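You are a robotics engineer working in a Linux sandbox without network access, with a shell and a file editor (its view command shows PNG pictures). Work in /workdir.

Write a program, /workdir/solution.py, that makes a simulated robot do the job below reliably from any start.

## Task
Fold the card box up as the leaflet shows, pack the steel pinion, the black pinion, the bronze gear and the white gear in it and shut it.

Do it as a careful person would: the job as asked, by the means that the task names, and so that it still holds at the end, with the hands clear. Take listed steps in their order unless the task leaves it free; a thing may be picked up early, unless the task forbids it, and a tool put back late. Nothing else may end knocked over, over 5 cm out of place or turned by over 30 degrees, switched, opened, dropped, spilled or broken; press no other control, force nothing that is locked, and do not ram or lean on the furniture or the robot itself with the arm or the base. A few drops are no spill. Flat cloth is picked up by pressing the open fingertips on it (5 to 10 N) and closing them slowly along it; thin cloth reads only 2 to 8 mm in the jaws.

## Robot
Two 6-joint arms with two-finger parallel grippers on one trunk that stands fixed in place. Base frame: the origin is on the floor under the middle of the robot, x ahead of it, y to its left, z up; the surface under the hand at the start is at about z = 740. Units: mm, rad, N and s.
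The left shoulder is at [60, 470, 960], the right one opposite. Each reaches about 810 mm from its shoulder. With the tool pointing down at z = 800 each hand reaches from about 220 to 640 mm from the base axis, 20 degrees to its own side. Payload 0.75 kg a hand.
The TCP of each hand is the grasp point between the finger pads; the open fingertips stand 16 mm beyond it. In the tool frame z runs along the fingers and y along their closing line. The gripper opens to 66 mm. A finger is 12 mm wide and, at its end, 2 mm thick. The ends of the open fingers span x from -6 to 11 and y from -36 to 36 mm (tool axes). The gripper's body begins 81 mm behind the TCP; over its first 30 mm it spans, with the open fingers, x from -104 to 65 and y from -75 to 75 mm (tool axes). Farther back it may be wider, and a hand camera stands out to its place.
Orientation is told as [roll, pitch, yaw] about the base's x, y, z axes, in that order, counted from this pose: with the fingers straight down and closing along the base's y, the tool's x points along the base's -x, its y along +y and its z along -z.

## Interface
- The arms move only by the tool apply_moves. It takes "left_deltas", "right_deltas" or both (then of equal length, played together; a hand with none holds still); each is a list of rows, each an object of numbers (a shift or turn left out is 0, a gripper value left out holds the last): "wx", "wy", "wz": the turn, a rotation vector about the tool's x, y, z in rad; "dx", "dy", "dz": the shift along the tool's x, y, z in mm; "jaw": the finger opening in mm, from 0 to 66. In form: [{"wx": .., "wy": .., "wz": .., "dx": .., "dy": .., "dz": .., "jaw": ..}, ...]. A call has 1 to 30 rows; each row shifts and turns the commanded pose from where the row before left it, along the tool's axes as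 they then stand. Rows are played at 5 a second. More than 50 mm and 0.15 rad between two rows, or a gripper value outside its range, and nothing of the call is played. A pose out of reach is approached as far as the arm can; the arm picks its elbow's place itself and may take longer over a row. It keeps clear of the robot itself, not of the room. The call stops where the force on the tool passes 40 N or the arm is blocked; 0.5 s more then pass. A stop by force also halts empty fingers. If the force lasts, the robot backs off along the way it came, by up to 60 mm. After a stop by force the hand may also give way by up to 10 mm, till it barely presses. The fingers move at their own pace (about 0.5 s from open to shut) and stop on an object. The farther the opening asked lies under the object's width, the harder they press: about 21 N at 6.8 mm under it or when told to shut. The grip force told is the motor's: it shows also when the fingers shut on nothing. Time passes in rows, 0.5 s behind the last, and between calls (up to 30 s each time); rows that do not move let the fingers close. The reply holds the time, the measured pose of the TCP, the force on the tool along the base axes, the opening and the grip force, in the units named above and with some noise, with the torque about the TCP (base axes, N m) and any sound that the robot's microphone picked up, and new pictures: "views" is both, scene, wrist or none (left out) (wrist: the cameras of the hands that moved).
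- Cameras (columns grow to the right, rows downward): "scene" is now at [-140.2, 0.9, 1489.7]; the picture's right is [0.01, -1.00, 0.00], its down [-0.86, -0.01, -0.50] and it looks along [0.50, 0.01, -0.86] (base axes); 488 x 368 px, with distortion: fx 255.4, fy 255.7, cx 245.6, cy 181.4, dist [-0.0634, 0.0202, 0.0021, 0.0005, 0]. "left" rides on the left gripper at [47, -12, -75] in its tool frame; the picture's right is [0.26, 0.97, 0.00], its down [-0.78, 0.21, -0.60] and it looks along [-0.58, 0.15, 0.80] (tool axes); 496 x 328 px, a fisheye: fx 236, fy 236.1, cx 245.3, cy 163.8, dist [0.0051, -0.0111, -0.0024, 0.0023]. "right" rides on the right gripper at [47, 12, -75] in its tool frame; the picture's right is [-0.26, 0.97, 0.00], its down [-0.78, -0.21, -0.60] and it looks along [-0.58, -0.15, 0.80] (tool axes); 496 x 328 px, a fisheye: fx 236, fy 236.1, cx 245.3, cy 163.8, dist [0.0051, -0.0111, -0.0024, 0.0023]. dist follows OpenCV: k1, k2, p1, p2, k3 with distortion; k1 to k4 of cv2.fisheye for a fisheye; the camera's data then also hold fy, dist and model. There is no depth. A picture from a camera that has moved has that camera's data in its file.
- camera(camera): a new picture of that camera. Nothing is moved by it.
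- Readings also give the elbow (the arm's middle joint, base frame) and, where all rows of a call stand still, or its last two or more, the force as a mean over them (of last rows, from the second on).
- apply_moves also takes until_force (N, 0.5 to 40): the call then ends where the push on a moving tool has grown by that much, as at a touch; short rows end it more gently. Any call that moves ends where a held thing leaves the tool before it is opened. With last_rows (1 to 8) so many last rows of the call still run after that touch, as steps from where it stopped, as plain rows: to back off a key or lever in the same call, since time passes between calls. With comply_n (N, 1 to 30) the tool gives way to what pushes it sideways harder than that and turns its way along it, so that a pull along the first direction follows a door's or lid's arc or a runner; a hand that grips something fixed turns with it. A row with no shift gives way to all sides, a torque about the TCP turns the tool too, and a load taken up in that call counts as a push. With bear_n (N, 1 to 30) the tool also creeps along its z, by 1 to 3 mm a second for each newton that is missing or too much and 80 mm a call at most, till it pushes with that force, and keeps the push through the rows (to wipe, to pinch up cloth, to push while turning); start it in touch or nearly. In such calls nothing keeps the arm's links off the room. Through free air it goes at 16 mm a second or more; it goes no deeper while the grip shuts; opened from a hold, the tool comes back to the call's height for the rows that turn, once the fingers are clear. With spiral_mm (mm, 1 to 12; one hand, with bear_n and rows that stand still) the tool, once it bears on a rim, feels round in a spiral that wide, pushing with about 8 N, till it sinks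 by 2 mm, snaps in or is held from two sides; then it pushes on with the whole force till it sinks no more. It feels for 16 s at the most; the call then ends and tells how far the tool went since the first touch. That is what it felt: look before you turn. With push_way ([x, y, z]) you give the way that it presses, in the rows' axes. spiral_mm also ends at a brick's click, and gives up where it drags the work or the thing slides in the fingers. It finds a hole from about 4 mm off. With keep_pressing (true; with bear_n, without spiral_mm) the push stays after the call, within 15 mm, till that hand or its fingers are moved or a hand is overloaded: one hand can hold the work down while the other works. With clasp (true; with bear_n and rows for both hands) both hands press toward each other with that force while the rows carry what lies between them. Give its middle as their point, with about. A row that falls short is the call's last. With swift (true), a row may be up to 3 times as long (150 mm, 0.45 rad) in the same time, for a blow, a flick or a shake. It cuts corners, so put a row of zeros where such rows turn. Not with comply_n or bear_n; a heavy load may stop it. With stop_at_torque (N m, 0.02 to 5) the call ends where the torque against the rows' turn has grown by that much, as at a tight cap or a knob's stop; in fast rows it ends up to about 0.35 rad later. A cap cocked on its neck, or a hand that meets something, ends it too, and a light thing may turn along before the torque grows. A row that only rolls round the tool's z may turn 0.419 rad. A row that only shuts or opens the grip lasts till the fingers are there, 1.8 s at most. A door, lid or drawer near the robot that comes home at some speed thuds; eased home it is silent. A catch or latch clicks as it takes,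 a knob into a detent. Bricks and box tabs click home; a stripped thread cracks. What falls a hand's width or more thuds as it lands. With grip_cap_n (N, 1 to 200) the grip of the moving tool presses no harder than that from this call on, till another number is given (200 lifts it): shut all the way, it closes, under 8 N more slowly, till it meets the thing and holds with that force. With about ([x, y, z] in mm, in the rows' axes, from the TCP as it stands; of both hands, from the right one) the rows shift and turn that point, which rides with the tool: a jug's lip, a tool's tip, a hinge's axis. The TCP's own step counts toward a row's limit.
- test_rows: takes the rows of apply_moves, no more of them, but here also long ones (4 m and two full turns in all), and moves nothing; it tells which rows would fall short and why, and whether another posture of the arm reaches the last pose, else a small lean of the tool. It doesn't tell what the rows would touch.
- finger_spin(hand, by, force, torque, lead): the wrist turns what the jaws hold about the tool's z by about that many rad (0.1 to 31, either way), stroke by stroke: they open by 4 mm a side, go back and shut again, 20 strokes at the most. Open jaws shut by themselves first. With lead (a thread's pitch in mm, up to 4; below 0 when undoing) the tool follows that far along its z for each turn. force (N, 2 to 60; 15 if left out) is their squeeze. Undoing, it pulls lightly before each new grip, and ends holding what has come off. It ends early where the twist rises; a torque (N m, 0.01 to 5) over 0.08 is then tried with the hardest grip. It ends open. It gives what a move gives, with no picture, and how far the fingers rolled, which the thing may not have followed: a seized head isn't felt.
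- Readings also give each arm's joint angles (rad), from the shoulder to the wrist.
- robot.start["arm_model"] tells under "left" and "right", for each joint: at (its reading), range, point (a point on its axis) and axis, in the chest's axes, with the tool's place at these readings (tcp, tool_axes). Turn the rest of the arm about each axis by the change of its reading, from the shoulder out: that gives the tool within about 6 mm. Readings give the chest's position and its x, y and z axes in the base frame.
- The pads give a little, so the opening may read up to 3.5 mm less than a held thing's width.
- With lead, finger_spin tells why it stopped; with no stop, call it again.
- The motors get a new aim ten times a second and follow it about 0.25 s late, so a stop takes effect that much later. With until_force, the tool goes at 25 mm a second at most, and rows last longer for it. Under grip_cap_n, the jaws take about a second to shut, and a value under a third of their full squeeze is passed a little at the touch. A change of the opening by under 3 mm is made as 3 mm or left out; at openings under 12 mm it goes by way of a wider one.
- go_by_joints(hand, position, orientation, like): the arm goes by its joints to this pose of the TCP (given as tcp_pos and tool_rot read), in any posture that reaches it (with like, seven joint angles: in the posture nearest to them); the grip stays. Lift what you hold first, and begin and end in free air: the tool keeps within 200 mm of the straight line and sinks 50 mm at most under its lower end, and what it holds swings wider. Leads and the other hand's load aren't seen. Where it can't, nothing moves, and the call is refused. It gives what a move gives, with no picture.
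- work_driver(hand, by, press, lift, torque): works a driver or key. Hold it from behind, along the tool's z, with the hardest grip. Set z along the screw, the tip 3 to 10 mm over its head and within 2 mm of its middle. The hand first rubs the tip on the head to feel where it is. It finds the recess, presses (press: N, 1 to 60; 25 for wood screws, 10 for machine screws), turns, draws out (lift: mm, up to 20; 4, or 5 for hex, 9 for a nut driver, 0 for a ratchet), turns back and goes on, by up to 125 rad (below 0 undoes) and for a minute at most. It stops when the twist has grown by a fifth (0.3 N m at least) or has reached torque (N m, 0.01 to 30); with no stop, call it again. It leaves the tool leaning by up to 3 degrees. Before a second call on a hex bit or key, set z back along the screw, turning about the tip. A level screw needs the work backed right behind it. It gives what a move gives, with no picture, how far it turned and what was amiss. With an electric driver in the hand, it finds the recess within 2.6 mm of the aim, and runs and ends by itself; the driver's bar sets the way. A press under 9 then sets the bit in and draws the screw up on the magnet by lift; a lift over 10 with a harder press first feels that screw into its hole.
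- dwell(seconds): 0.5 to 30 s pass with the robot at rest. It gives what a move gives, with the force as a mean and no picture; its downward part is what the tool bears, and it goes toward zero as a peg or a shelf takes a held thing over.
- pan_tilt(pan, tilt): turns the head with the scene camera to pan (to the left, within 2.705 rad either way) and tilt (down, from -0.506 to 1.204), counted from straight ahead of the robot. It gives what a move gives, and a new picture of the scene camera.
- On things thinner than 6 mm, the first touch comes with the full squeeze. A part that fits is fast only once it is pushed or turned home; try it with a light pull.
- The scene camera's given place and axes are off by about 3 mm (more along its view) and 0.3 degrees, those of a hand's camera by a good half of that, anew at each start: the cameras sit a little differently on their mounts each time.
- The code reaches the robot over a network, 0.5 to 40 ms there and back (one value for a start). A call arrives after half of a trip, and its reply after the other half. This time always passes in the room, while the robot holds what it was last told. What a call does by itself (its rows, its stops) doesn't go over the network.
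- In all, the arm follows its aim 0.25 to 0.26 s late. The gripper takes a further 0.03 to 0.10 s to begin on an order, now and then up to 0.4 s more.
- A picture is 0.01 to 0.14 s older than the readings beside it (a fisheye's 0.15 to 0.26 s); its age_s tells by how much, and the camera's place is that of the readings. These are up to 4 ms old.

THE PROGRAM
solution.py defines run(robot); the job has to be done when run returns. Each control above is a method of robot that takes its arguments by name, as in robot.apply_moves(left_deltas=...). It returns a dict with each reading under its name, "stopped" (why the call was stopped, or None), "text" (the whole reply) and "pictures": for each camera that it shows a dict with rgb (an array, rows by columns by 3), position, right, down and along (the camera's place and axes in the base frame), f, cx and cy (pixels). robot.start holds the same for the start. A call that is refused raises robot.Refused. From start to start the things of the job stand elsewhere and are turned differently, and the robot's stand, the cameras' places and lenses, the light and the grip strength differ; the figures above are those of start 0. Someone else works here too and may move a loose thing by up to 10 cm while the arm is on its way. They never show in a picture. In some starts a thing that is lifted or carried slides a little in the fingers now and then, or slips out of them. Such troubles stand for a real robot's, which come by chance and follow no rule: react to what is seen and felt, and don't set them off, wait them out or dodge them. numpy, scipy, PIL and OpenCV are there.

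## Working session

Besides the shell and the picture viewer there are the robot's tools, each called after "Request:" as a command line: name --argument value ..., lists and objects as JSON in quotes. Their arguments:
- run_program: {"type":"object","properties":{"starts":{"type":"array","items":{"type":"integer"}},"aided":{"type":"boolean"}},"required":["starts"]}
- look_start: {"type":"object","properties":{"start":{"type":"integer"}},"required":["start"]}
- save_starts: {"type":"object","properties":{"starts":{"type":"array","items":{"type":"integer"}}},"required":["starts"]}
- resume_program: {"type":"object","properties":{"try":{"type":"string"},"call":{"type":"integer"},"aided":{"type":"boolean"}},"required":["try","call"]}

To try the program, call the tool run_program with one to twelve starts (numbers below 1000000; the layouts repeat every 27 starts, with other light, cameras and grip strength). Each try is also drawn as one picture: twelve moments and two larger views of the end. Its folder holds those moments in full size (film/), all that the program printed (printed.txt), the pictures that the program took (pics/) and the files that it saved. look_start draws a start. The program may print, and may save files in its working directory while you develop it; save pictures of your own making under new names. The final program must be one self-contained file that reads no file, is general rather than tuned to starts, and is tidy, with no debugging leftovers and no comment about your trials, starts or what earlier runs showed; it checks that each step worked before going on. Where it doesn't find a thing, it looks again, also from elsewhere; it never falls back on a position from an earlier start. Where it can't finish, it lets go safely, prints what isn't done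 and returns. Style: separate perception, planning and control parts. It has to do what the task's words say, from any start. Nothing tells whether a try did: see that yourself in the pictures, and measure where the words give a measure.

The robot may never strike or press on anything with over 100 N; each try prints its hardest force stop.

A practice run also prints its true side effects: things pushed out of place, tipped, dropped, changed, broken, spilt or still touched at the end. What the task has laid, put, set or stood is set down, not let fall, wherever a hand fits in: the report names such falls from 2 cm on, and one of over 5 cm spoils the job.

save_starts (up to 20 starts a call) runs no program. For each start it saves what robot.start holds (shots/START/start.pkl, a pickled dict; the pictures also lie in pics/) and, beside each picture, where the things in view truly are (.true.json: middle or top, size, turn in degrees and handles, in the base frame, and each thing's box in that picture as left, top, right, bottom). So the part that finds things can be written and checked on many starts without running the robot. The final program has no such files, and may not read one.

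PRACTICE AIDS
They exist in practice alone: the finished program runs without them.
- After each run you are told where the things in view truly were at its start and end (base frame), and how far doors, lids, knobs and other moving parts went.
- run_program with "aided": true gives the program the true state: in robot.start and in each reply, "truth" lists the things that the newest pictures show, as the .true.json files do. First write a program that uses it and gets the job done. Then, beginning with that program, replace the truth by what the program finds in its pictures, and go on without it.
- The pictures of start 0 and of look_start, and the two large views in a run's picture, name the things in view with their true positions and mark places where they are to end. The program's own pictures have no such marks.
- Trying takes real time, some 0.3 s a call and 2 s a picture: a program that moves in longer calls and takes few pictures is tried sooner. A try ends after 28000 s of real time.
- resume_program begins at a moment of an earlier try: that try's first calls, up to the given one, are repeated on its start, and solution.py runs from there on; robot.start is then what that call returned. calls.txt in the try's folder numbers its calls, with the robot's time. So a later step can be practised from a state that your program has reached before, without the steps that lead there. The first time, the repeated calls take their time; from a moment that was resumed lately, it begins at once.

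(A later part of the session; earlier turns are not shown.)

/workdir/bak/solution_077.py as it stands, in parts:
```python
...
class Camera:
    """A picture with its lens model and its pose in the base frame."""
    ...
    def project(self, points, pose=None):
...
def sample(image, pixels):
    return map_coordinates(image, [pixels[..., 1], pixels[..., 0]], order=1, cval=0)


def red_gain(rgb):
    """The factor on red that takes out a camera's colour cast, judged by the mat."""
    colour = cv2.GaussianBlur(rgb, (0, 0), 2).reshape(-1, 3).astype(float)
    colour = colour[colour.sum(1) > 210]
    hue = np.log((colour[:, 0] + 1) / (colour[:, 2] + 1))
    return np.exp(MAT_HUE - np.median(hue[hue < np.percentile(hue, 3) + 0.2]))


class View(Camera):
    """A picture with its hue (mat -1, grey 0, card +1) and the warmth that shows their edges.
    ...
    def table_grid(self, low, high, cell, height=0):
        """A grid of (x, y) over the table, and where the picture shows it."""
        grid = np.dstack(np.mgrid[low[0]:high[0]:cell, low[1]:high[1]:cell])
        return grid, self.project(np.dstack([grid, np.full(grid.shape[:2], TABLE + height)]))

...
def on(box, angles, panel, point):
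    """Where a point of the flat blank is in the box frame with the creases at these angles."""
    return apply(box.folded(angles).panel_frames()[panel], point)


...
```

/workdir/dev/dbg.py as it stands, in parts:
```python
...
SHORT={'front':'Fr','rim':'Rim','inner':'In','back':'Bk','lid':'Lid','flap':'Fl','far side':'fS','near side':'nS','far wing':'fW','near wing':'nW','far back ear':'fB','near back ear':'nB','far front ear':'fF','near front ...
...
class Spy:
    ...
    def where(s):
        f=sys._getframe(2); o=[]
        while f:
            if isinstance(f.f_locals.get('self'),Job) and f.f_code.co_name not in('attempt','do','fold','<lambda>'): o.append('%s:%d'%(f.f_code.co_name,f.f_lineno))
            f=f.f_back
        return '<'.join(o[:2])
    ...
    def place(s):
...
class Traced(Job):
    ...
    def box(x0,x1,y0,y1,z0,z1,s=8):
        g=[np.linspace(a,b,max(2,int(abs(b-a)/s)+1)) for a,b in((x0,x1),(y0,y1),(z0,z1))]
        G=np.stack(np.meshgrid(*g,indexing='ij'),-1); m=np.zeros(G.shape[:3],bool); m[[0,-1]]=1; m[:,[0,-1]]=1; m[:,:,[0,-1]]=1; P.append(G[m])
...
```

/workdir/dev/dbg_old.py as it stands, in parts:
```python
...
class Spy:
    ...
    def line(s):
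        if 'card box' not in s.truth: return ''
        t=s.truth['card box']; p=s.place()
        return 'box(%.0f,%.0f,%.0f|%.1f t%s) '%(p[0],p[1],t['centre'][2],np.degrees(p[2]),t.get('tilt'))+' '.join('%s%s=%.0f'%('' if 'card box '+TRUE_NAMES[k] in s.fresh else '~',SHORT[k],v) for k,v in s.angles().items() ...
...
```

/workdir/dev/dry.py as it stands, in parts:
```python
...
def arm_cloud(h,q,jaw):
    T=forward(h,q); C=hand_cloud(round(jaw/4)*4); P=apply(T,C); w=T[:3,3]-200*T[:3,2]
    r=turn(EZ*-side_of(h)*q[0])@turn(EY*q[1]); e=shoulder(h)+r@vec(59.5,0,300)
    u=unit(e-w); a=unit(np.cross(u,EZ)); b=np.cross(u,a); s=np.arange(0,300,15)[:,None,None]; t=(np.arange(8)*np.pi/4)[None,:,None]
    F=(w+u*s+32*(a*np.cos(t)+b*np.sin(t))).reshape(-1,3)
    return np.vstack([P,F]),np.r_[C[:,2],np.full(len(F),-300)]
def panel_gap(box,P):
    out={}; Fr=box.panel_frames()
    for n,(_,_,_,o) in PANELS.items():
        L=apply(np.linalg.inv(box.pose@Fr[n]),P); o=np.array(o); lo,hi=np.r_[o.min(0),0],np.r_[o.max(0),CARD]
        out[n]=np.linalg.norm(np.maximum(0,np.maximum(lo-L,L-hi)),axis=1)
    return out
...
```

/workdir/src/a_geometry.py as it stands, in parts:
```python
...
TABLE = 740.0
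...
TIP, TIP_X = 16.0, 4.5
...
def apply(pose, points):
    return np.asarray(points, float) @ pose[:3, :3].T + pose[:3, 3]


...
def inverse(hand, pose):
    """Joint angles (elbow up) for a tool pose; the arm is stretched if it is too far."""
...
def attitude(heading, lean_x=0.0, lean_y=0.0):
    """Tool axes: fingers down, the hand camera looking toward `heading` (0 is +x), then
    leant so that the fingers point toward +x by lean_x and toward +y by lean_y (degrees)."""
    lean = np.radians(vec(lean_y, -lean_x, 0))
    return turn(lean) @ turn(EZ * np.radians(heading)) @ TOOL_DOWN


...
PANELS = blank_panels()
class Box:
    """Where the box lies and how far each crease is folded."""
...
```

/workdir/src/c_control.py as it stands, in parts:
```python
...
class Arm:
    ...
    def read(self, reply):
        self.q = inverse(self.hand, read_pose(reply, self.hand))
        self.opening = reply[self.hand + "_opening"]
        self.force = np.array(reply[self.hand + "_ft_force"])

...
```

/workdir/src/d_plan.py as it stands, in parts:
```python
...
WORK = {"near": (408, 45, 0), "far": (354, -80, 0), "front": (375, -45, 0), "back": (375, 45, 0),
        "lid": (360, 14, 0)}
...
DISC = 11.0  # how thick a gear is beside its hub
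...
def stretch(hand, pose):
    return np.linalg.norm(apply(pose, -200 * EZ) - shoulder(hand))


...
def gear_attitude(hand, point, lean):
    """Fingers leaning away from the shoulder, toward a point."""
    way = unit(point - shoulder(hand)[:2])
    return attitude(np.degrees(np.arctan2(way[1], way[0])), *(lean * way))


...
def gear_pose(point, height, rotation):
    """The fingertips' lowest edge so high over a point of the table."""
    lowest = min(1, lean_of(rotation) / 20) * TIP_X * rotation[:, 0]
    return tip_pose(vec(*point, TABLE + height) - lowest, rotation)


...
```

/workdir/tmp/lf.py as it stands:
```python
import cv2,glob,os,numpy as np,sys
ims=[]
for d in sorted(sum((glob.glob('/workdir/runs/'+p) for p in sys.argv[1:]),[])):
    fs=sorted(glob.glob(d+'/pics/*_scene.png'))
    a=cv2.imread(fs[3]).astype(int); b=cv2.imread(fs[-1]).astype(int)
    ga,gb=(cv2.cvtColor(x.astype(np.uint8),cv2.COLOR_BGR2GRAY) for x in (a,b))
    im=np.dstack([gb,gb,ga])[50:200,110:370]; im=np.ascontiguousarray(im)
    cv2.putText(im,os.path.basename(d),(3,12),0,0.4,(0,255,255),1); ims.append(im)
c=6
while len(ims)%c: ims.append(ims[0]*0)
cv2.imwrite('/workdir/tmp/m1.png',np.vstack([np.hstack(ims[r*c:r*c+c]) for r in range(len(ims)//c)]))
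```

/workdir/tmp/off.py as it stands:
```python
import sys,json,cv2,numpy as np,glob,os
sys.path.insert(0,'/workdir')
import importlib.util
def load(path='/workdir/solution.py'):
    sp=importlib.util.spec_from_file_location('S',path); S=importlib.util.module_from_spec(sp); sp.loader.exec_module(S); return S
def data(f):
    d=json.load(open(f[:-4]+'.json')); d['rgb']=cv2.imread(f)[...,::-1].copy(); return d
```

View /workdir/tmp/m1.png

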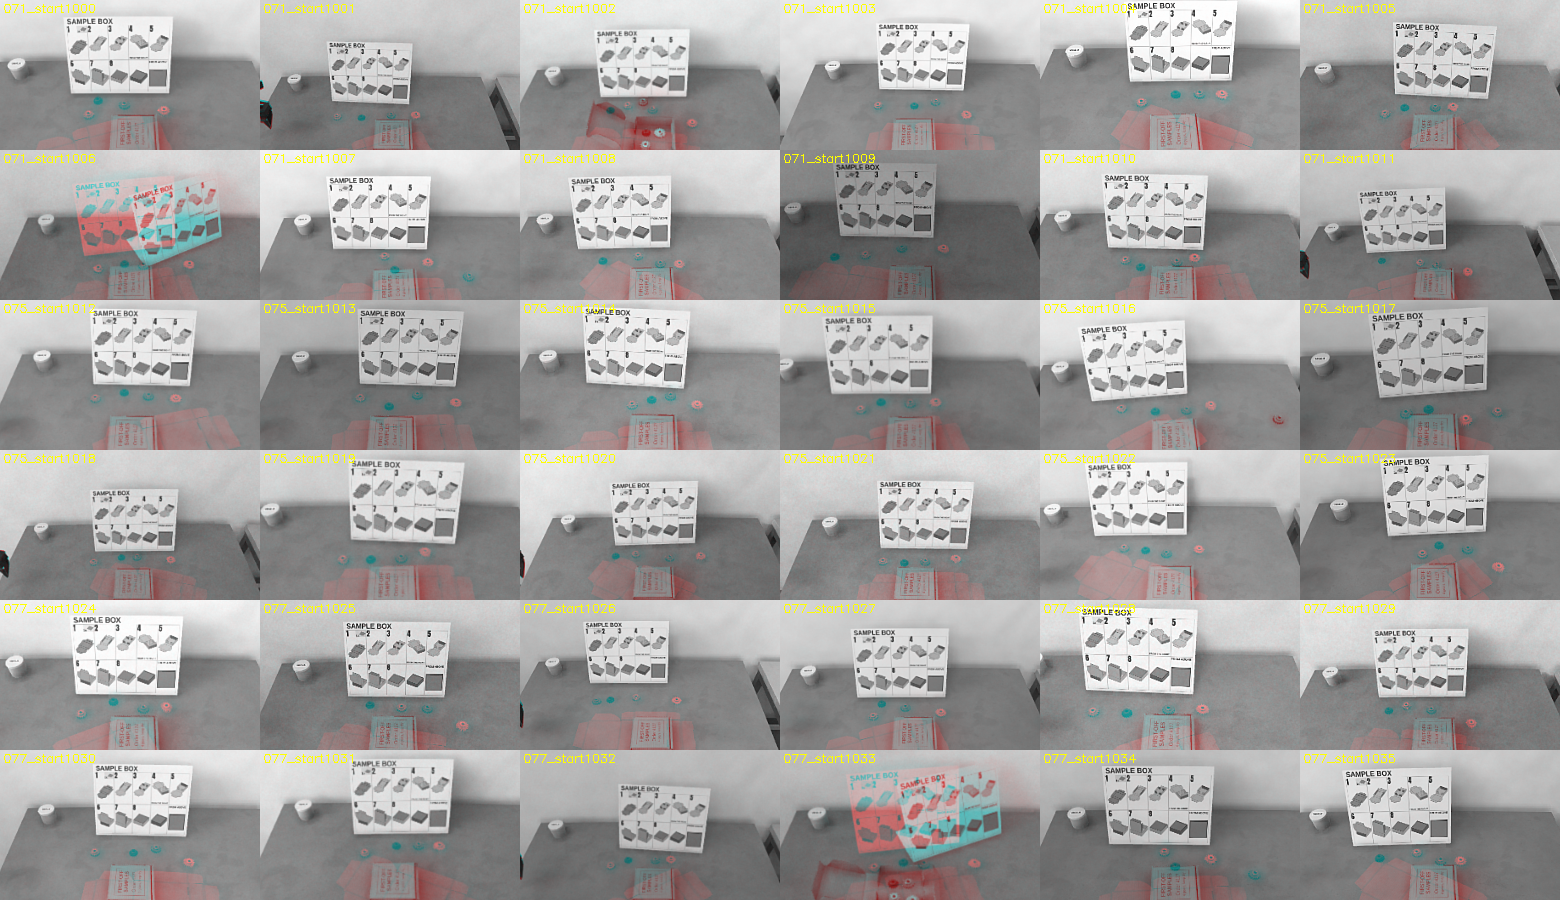

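```bash
cd /workdir; cat > tmp/lf2.py <<'E'
import sys; sys.path.insert(0,'/workdir/tmp')
from off import *
S=load('/workdir/bak/solution_077.py')
ims=[]; out={}
for n in range(27):
    f='/workdir/shots/%d/pics/000_scene.png'%n; d=data(f); v=S.View(d,S.red_gain(d['rgb']),'scene')
    grid,px=v.table_grid((500,-400),(800,400),1.0,0)
    im=np.dstack([S.sample(np.float32(d['rgb'][...,c]),px) for c in range(3)])
    if grid[0,0,0]==grid[0,-1,0]: pass
    else: im=im.transpose(1,0,2); grid=grid.transpose(1,0,2)
    hue=(im[...,2]-im[...,0])/(im.sum(-1)+1)
    pale=cv2.morphologyEx(np.uint8((hue<0.5*np.median(hue[:60]))&(im.sum(-1)>np.median(im[:60].sum(-1)))),cv2.MORPH_CLOSE,np.ones((5,5)))
    pale=cv2.morphologyEx(pale,cv2.MORPH_OPEN,np.ones((9,71)))
    k,lab,st,_=cv2.connectedComponentsWithStats(pale); m=lab==1+st[1:,4].argmax()
    cols=np.where(m[:220].any(0))[0]; first=m[:,cols].argmax(0); 
    mid=slice(len(cols)//4,3*len(cols)//4); p=np.polyfit(cols[mid],first[mid],1); on=cols[np.abs(np.polyval(p,cols)-first)<6]
    a,b=on.min(),on.max(); A=(500+np.polyval(p,a),grid[0,a,1]); B=(500+np.polyval(p,b),grid[0,b,1])
    out[n]=(A,B); print(n,'right (%.0f,%.0f) left (%.0f,%.0f)'%(*A,*B),'len %.0f'%np.hypot(*np.subtract(A,B)))
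    o=np.uint8(im[...,::-1]).copy(); cv2.line(o,(int(a),int(np.polyval(p,a))),(int(b),int(np.polyval(p,b))),(0,0,255),1); o=o[::-1,::-1]; o=cv2.resize(o,None,fx=.45,fy=.45,interpolation=cv2.INTER_AREA); cv2.putText(o,str(n),(3,12),0,0.4,(0,255,255),1); ims.append(o)
import pickle; pickle.dump(out,open('/workdir/tmp/leaflets.pkl','wb'))
c=4
while len(ims)%c: ims.append(ims[0]*0)
cv2.imwrite('/workdir/tmp/m1.png',np.vstack([np.hstack(ims[r*c:r*c+c]) for r in range(len(ims)//c)]))
E
python3 tmp/lf2.py
```

```text
0 right (715,-11) left (719,268) len 279
1 right (602,4) left (604,282) len 278
2 right (605,25) left (615,251) len 226
3 right (622,-66) left (616,260) len 326
4 right (658,-238) left (665,34) len 272
5 right (657,-233) left (654,72) len 305
6 right (592,-157) left (614,132) len 290
7 right (621,-184) left (579,71) len 258
8 right (599,-145) left (597,31) len 176
9 right (603,-70) left (590,351) len 421
10 right (634,-75) left (653,353) len 428
11 right (571,-92) left (585,314) len 406
12 right (625,-43) left (602,384) len 428
13 right (640,-228) left (648,193) len 421
14 right (646,-223) left (655,18) len 241
15 right (633,-125) left (641,78) len 203
16 right (617,-58) left (619,366) len 424
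17 right (615,-34) left (575,359) len 395
18 right (613,-179) left (574,230) len 411
19 right (601,-197) left (604,69) len 266
20 right (589,-96) left (605,187) len 283
21 right (652,-198) left (639,198) len 396
22 right (607,-256) left (616,110) len 366
23 right (677,7) left (671,374) len 367
24 right (664,-211) left (644,120) len 332
25 right (597,38) left (597,257) len 219Traceback (most recent call last):
  File "/workdir/tmp/lf2.py", line 16, in <module>
    mid=slice(len(cols)//4,3*len(cols)//4); p=np.polyfit(cols[mid],first[mid],1); on=cols[np.abs(np.polyval(p,cols)-first)<6]
                                              ~~~~~~~~~~^^^^^^^^^^^^^^^^^^^^^^^^
    raise TypeError("expected non-empty vector for x")
TypeError: expected non-empty vector for x
```

View /workdir/tmp/m1.png

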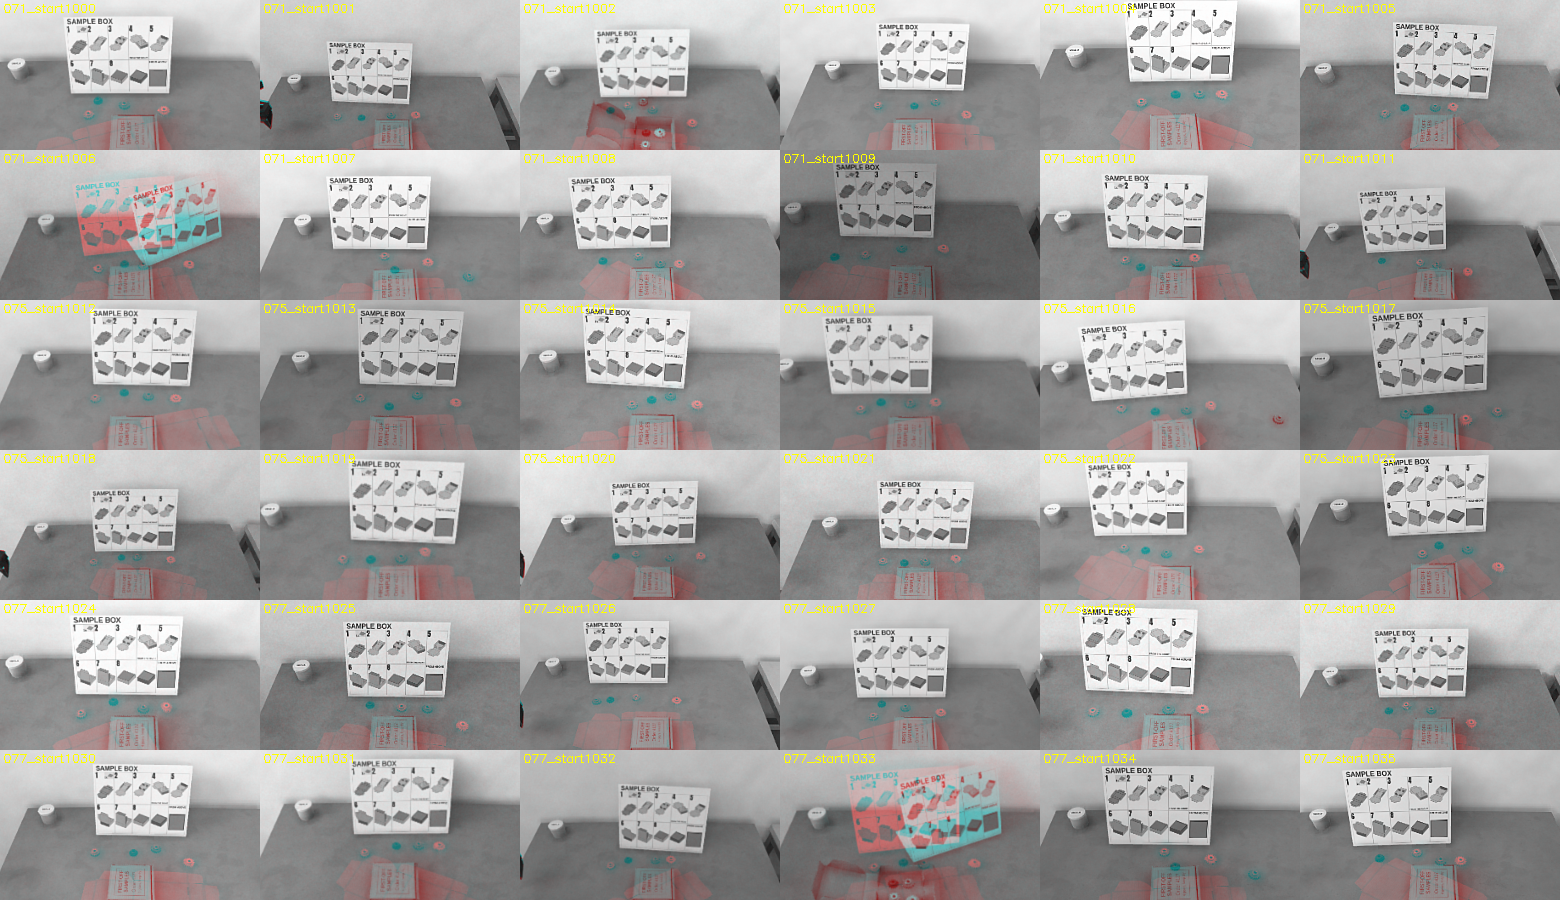

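```bash
cd /workdir; python3 - <<'E'
s=open('/workdir/tmp/lf2.py').read()
s=s.replace("for n in range(27):\n    f='/workdir/shots/%d/pics/000_scene.png'%n;","for n in range(1000,1027):\n    f=sorted(glob.glob('/workdir/runs/07[157]_start%d/pics/*_scene.png'%n))[3]; n%=27;")
s=s.replace("out[n]=(A,B); print(n,","out[n]=(A,B); print(n,end=' ');print(").replace("'len %.0f'%np.hypot(*np.subtract(A,B)))","'len %.0f'%np.hypot(*np.subtract(A,B)),end=';  ')")
open('/workdir/tmp/lf2.py','w').write(s)
E
python3 tmp/lf2.py
```

```text
1 right (612,-143) left (611,284) len 427;  2 right (588,-70) left (610,351) len 422;  3 right (618,-150) left (613,273) len 423;  4 right (662,-241) left (668,182) len 423;  5 right (666,-232) left (663,192) len 424;  6 right (590,-220) left (621,189) len 410;  7 right (616,-185) left (557,194) len 384;  8 right (587,-139) left (590,286) len 425;  9 right (602,-64) left (590,357) len 421;  10 right (649,-77) left (661,348) len 425;  11 right (580,-119) left (593,309) len 428;  12 right (620,-54) left (594,362) len 417;  13 right (651,-235) left (661,189) len 424;  14 right (650,-262) left (666,162) len 424;  15 right (629,-119) left (666,301) len 422;  16 right (602,-61) left (602,363) len 424;  17 right (617,-49) left (575,363) len 414;  18 right (612,-201) left (568,205) len 408;  19 right (610,-205) left (605,221) len 426;  20 right (597,-243) left (621,187) len 431;  21 right (662,-210) left (640,215) len 426;  22 right (603,-252) left (609,173) len 425;  23 right (672,-47) left (667,378) len 425;  24 right (675,-217) left (647,208) len 426;  25 right (591,-171) left (600,253) len 424;  26 right (592,-213) left (598,214) len 427;  Traceback (most recent call last):
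  File "/workdir/tmp/lf2.py", line 16, in <module>
    mid=slice(len(cols)//4,3*len(cols)//4); p=np.polyfit(cols[mid],first[mid],1); on=cols[np.abs(np.polyval(p,cols)-first)<6]
                                              ~~~~~~~~~~^^^^^^^^^^^^^^^^^^^^^^^^
    raise TypeError("expected non-empty vector for x")
TypeError: expected non-empty vector for x
```

View /workdir/tmp/m1.png

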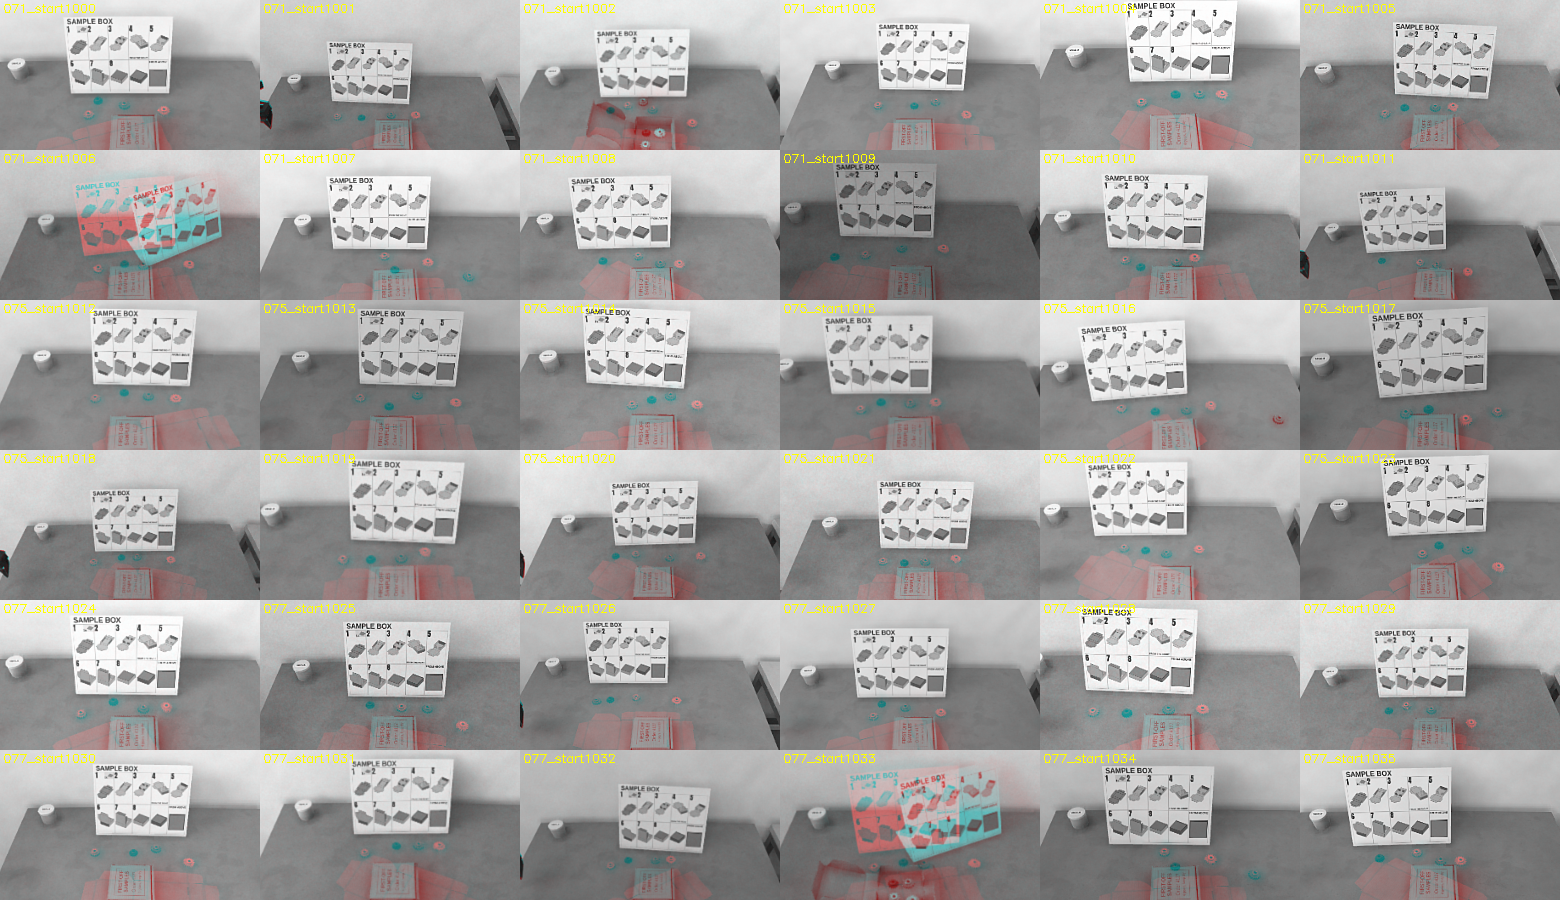

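```bash
cd /workdir; cat > tmp/lf3.py <<'E'
import sys; sys.path.insert(0,'/workdir/tmp')
from off import *
from scipy.optimize import minimize
import pickle
S=load('/workdir/bak/solution_077.py')
init={0:(715,-100,719,320),1:(612,-143,611,284),2:(588,-70,610,351),3:(618,-150,613,273),4:(662,-241,668,182),5:(666,-232,663,192),6:(590,-220,621,189),7:(616,-185,552,234),8:(587,-139,590,286),9:(602,-64,590,357),10:(649,-77,661,348),11:(580,-119,593,309),12:(620,-54,594,362),13:(651,-235,661,189),14:(650,-262,666,162),15:(629,-119,666,301),16:(602,-61,602,363),17:(617,-49,575,363),18:(612,-201,568,215),19:(610,-205,605,221),20:(597,-243,621,187),21:(662,-210,640,215),22:(603,-252,609,173),23:(672,-47,667,378),24:(675,-217,647,208),25:(591,-171,600,253),26:(592,-213,598,214)}
def quad(x,y,yaw,lean,W=420,H=297):
    u=np.array([-np.sin(yaw),np.cos(yaw),0]); n=np.array([np.cos(yaw),np.sin(yaw),0]); v=n*np.sin(lean)+np.array([0,0,np.cos(lean)]); o=np.array([x,y,740])
    return np.array([o-u*W/2,o+u*W/2,o+u*W/2+v*H,o-u*W/2+v*H])
ims=[]; out={}
for n in (7,17,18,11,8,2):
    st=[s for s in range(1000,1027) if s%27==n][0]
    f=sorted(glob.glob('/workdir/runs/07[157]_start%d/pics/*_scene.png'%st))[3]; d=data(f); v=S.Camera(d)
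    a=init[n]; x,y=(a[0]+a[2])/2,(a[1]+a[3])/2; yaw=np.arctan2(a[0]-a[2],a[3]-a[1])
    im=cv2.resize(cv2.imread(f),None,fx=3,fy=3,interpolation=cv2.INTER_CUBIC)
    for lean,c in ((20,(0,0,255)),(30,(0,255,0)),(40,(255,0,0))):
        cv2.polylines(im,[np.int32((v.project(quad(x,y,yaw,np.radians(lean)))+.5)*3)],True,c,1)
    ims.append(im[110:560,440:960])
cv2.imwrite('/workdir/tmp/m1.png',np.vstack([np.hstack(ims[:3]),np.hstack(ims[3:])])); pickle.dump(init,open('/workdir/tmp/leaflets.pkl','wb'))
E
python3 tmp/lf3.py && echo ok; sed -n 80,110p dev/dry.py; cat tmp/r9.py
```

```text
ok
    for g in ((540,400),(500,-420),(540,330),(550,-330)):
        g=vec(*g); find_gears=lambda v,b,eager=False:[g]; J.next_gear=lambda:g; J.rig.gear=True; J.packed=getattr(J,'packed',[])
        J.attempt("packing",J.pack_one,None)
    J.rig.gear=False; J.close(); print('t %.0f calls %d'%(J.rig.time,J.rig.calls))
__name__='x'; import sys; sys.argv=['x','']
exec(open('/workdir/dev/dry.py').read()); exec(open('/workdir/dev/inject3.py').read()); DryJob.put=put_; DryJob.take_stock=stock_
J=DryJob(); ang={n:90 for n in PANELS if n!='floor'}; ang.update({'back':36,'lid':7,'flap':61}); J.box=Box(WORK['lid'],ang); J.spy.log=print
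J.doing='home'; J.rig.go({h:[home(h)] for h in HANDS}); J.rig.gear=True
bare_spots=lambda v,b:(np.array([[560,460.],[560,-460.],[500,460.]]),np.array([70,70,70.]))
for gs in ([(560,460)],[(392,47),(500,500)],[(392,47),(350,47),(560,-460),(500,-500)],[(392,47),(328,47),(560,-460),(500,-500)],[(392,47),(328,47),(392,-10),(500,-500)],[(392,47),(328,47),(392,-10),(500,-500)],[]):
    gs=[vec(*g) for g in gs]; find_gears=lambda v,b,eager=False:list(gs)
    print('packed?',J.is_packed()); J.attempt("packing %d"%len(gs),J.pack_one,None); print(np.round(J.packed).tolist())
```

View /workdir/tmp/m1.png

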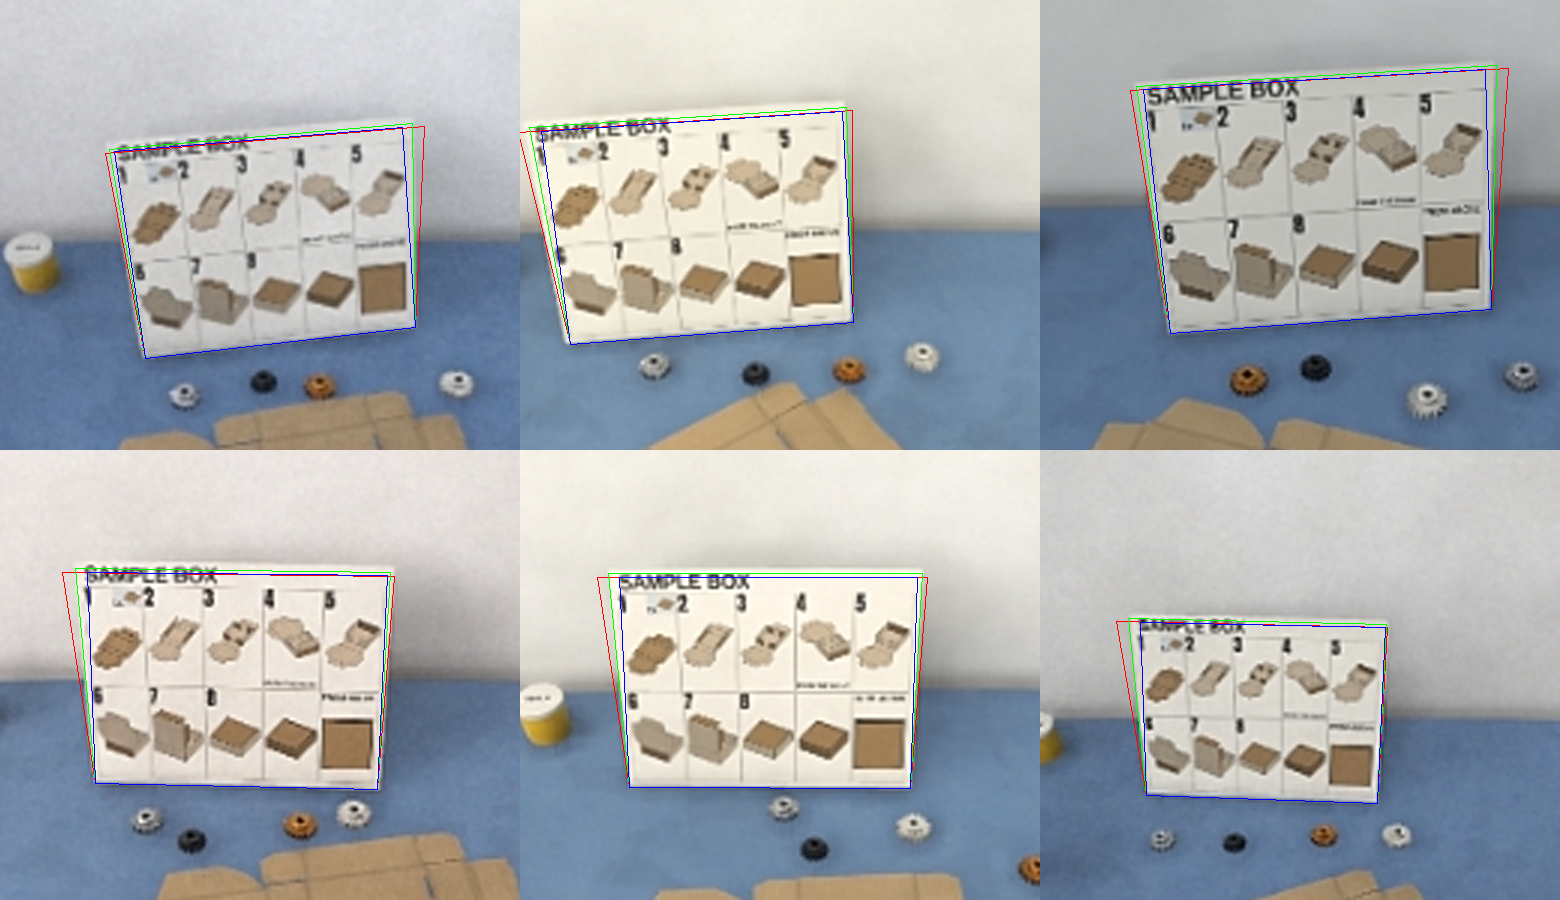

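```bash
cd /workdir; cat > tmp/lane.py <<'E'
__name__='x'; import sys; sys.argv=['x','']
exec(open('/workdir/dev/dry.py').read())
def clear(box,rot,pts):
    best={}; reach=0
    for a,b in zip(pts,pts[1:]):
        for s in np.linspace(0,1,8):
            p=np.array(a)+s*(np.array(b)-a); T=gear_pose(apply(box.pose,(*p[:2],0))[:2],DISC+p[2],rot); reach=max(reach,stretch('left',T))
            P,z=arm_cloud('left',inverse('left',T),22); c=apply(T,(TIP_X,0,TIP)); t=np.arange(12)*np.pi/6
            G=np.c_[c[0]+27*np.cos(t),c[1]+27*np.sin(t),np.full(12,TABLE+p[2])]; P=np.vstack([P,G])
            for n,d in panel_gap(box,P).items():
                if d.min()<best.get(n,(99,))[0]: best[n]=(d.min(),int(p[1]))
    return ' '.join('%s=%.0f@%d'%(SHORT.get(n,n),*v) for n,v in sorted(best.items(),key=lambda kv:kv[1])[:3]),'reach %.0f'%reach
for back,lid,wing in ((41,6,86),(34,4,80),(48,10,80)):
    ang={n:90 for n in PANELS if n!='floor'}; ang.update({'back':back,'lid':lid,'flap':61,'far wing':wing}); box=Box(WORK['lid'],ang)
    for name,rot in (('now',gear_attitude('left',box.place[:2],12)),('h-35',attitude(-35,6,-10)),('h-75',attitude(-75,2,-10)),('h0',attitude(0,6,-10)),('h-57 lean-y',attitude(-57,0,-14))):
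        for a,b in ((185,178),(165,160),(150,150)):
            print(back,name,a,*clear(box,rot,[(a,330,26),(a,250,26),(b,110,26),(135,35,26),(135,35,78),(32,33,78)]))
E
python3 tmp/lane.py
```

```text
41 now 185 fW=14@190 Lid=23@230 fS=23@35 reach 574
41 now 165 fW=0@210 Lid=4@230 Fl=6@230 reach 574
41 now 150 Lid=0@230 Fl=0@230 fW=0@230 reach 574
41 h-35 185 fW=21@88 fS=23@34 fB=31@33 reach 576
41 h-35 165 fW=9@99 Lid=15@190 fS=23@34 reach 576
41 h-35 150 fW=0@150 Lid=3@190 Fl=9@250 reach 576
41 h-75 185 fW=18@150 fS=23@34 Lid=24@190 reach 586
41 h-75 165 fW=0@170 Lid=5@210 Fl=10@210 reach 586
41 h-75 150 Fl=0@210 Lid=0@230 fW=0@230 reach 586
41 h0 185 fW=18@77 fS=23@34 fB=30@33 reach 574
41 h0 165 fW=8@88 Lid=19@170 fS=23@34 reach 574
41 h0 150 fW=2@99 Lid=6@230 Fl=13@230 reach 574
41 h-57 lean-y 185 fW=23@56 fS=23@34 fB=31@33 reach 583
41 h-57 lean-y 165 fW=10@170 Lid=16@230 Fl=21@210 reach 583
41 h-57 lean-y 150 fW=0@190 Lid=2@230 Fl=7@210 reach 583
34 now 185 fW=13@210 fS=23@35 Lid=26@261 reach 574
34 now 165 fW=0@230 Lid=6@261 Fl=7@250 reach 574
34 now 150 Fl=0@261 fW=0@261 Lid=0@261 reach 574
34 h-35 185 fS=23@34 fW=24@150 fB=31@33 reach 576
34 h-35 165 fW=6@150 Lid=17@210 Fl=21@210 reach 576
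34 h-35 150 fW=0@250 Lid=4@210 Fl=8@210 reach 576
34 h-75 185 fW=15@170 fS=23@34 Lid=26@230 reach 586
34 h-75 165 fW=0@210 Lid=7@230 Fl=11@230 reach 586
34 h-75 150 Fl=0@230 fW=0@250 Lid=2@230 reach 586
34 h0 185 fS=23@34 fW=24@88 fB=30@33 reach 574
34 h0 165 fW=10@150 Lid=21@210 fS=23@34 reach 574
34 h0 150 fW=0@210 Lid=7@230 Fl=11@250 reach 574
34 h-57 lean-y 185 fS=23@34 fW=25@190 fB=31@33 reach 583
34 h-57 lean-y 165 fW=6@190 Lid=18@250 Fl=22@250 reach 583
34 h-57 lean-y 150 fW=0@230 Fl=7@250 Lid=7@250 reach 583
48 now 185 fW=5@56 Lid=19@210 fS=23@35 reach 574
48 now 165 fW=0@190 Lid=2@190 Fl=6@210 reach 574
48 now 150 Lid=0@210 Fl=0@210 fW=0@210 reach 574
48 h-35 185 fW=8@77 fS=23@34 fB=31@33 reach 576
48 h-35 165 fW=0@88 Lid=13@150 Fl=23@230 reach 576
48 h-35 150 fW=0@190 Lid=2@150 Fl=9@230 reach 576
48 h-75 185 fW=10@99 Lid=22@170 fS=23@34 reach 586
48 h-75 165 fW=0@150 Lid=3@170 Fl=10@170 reach 586
48 h-75 150 Lid=0@210 fW=0@210 Fl=1@190 reach 586
48 h0 185 fW=5@67 fS=23@34 fB=30@33 reach 574
48 h0 165 fW=0@77 Lid=17@130 fS=23@34 reach 574
48 h0 150 fW=0@130 Lid=6@170 fS=23@34 reach 574
48 h-57 lean-y 185 fW=11@56 fS=23@34 fB=31@33 reach 583
48 h-57 lean-y 165 fW=4@130 Lid=14@190 Fl=20@190 reach 583
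48 h-57 lean-y 150 fW=0@170 Lid=2@190 Fl=7@190 reach 583
```

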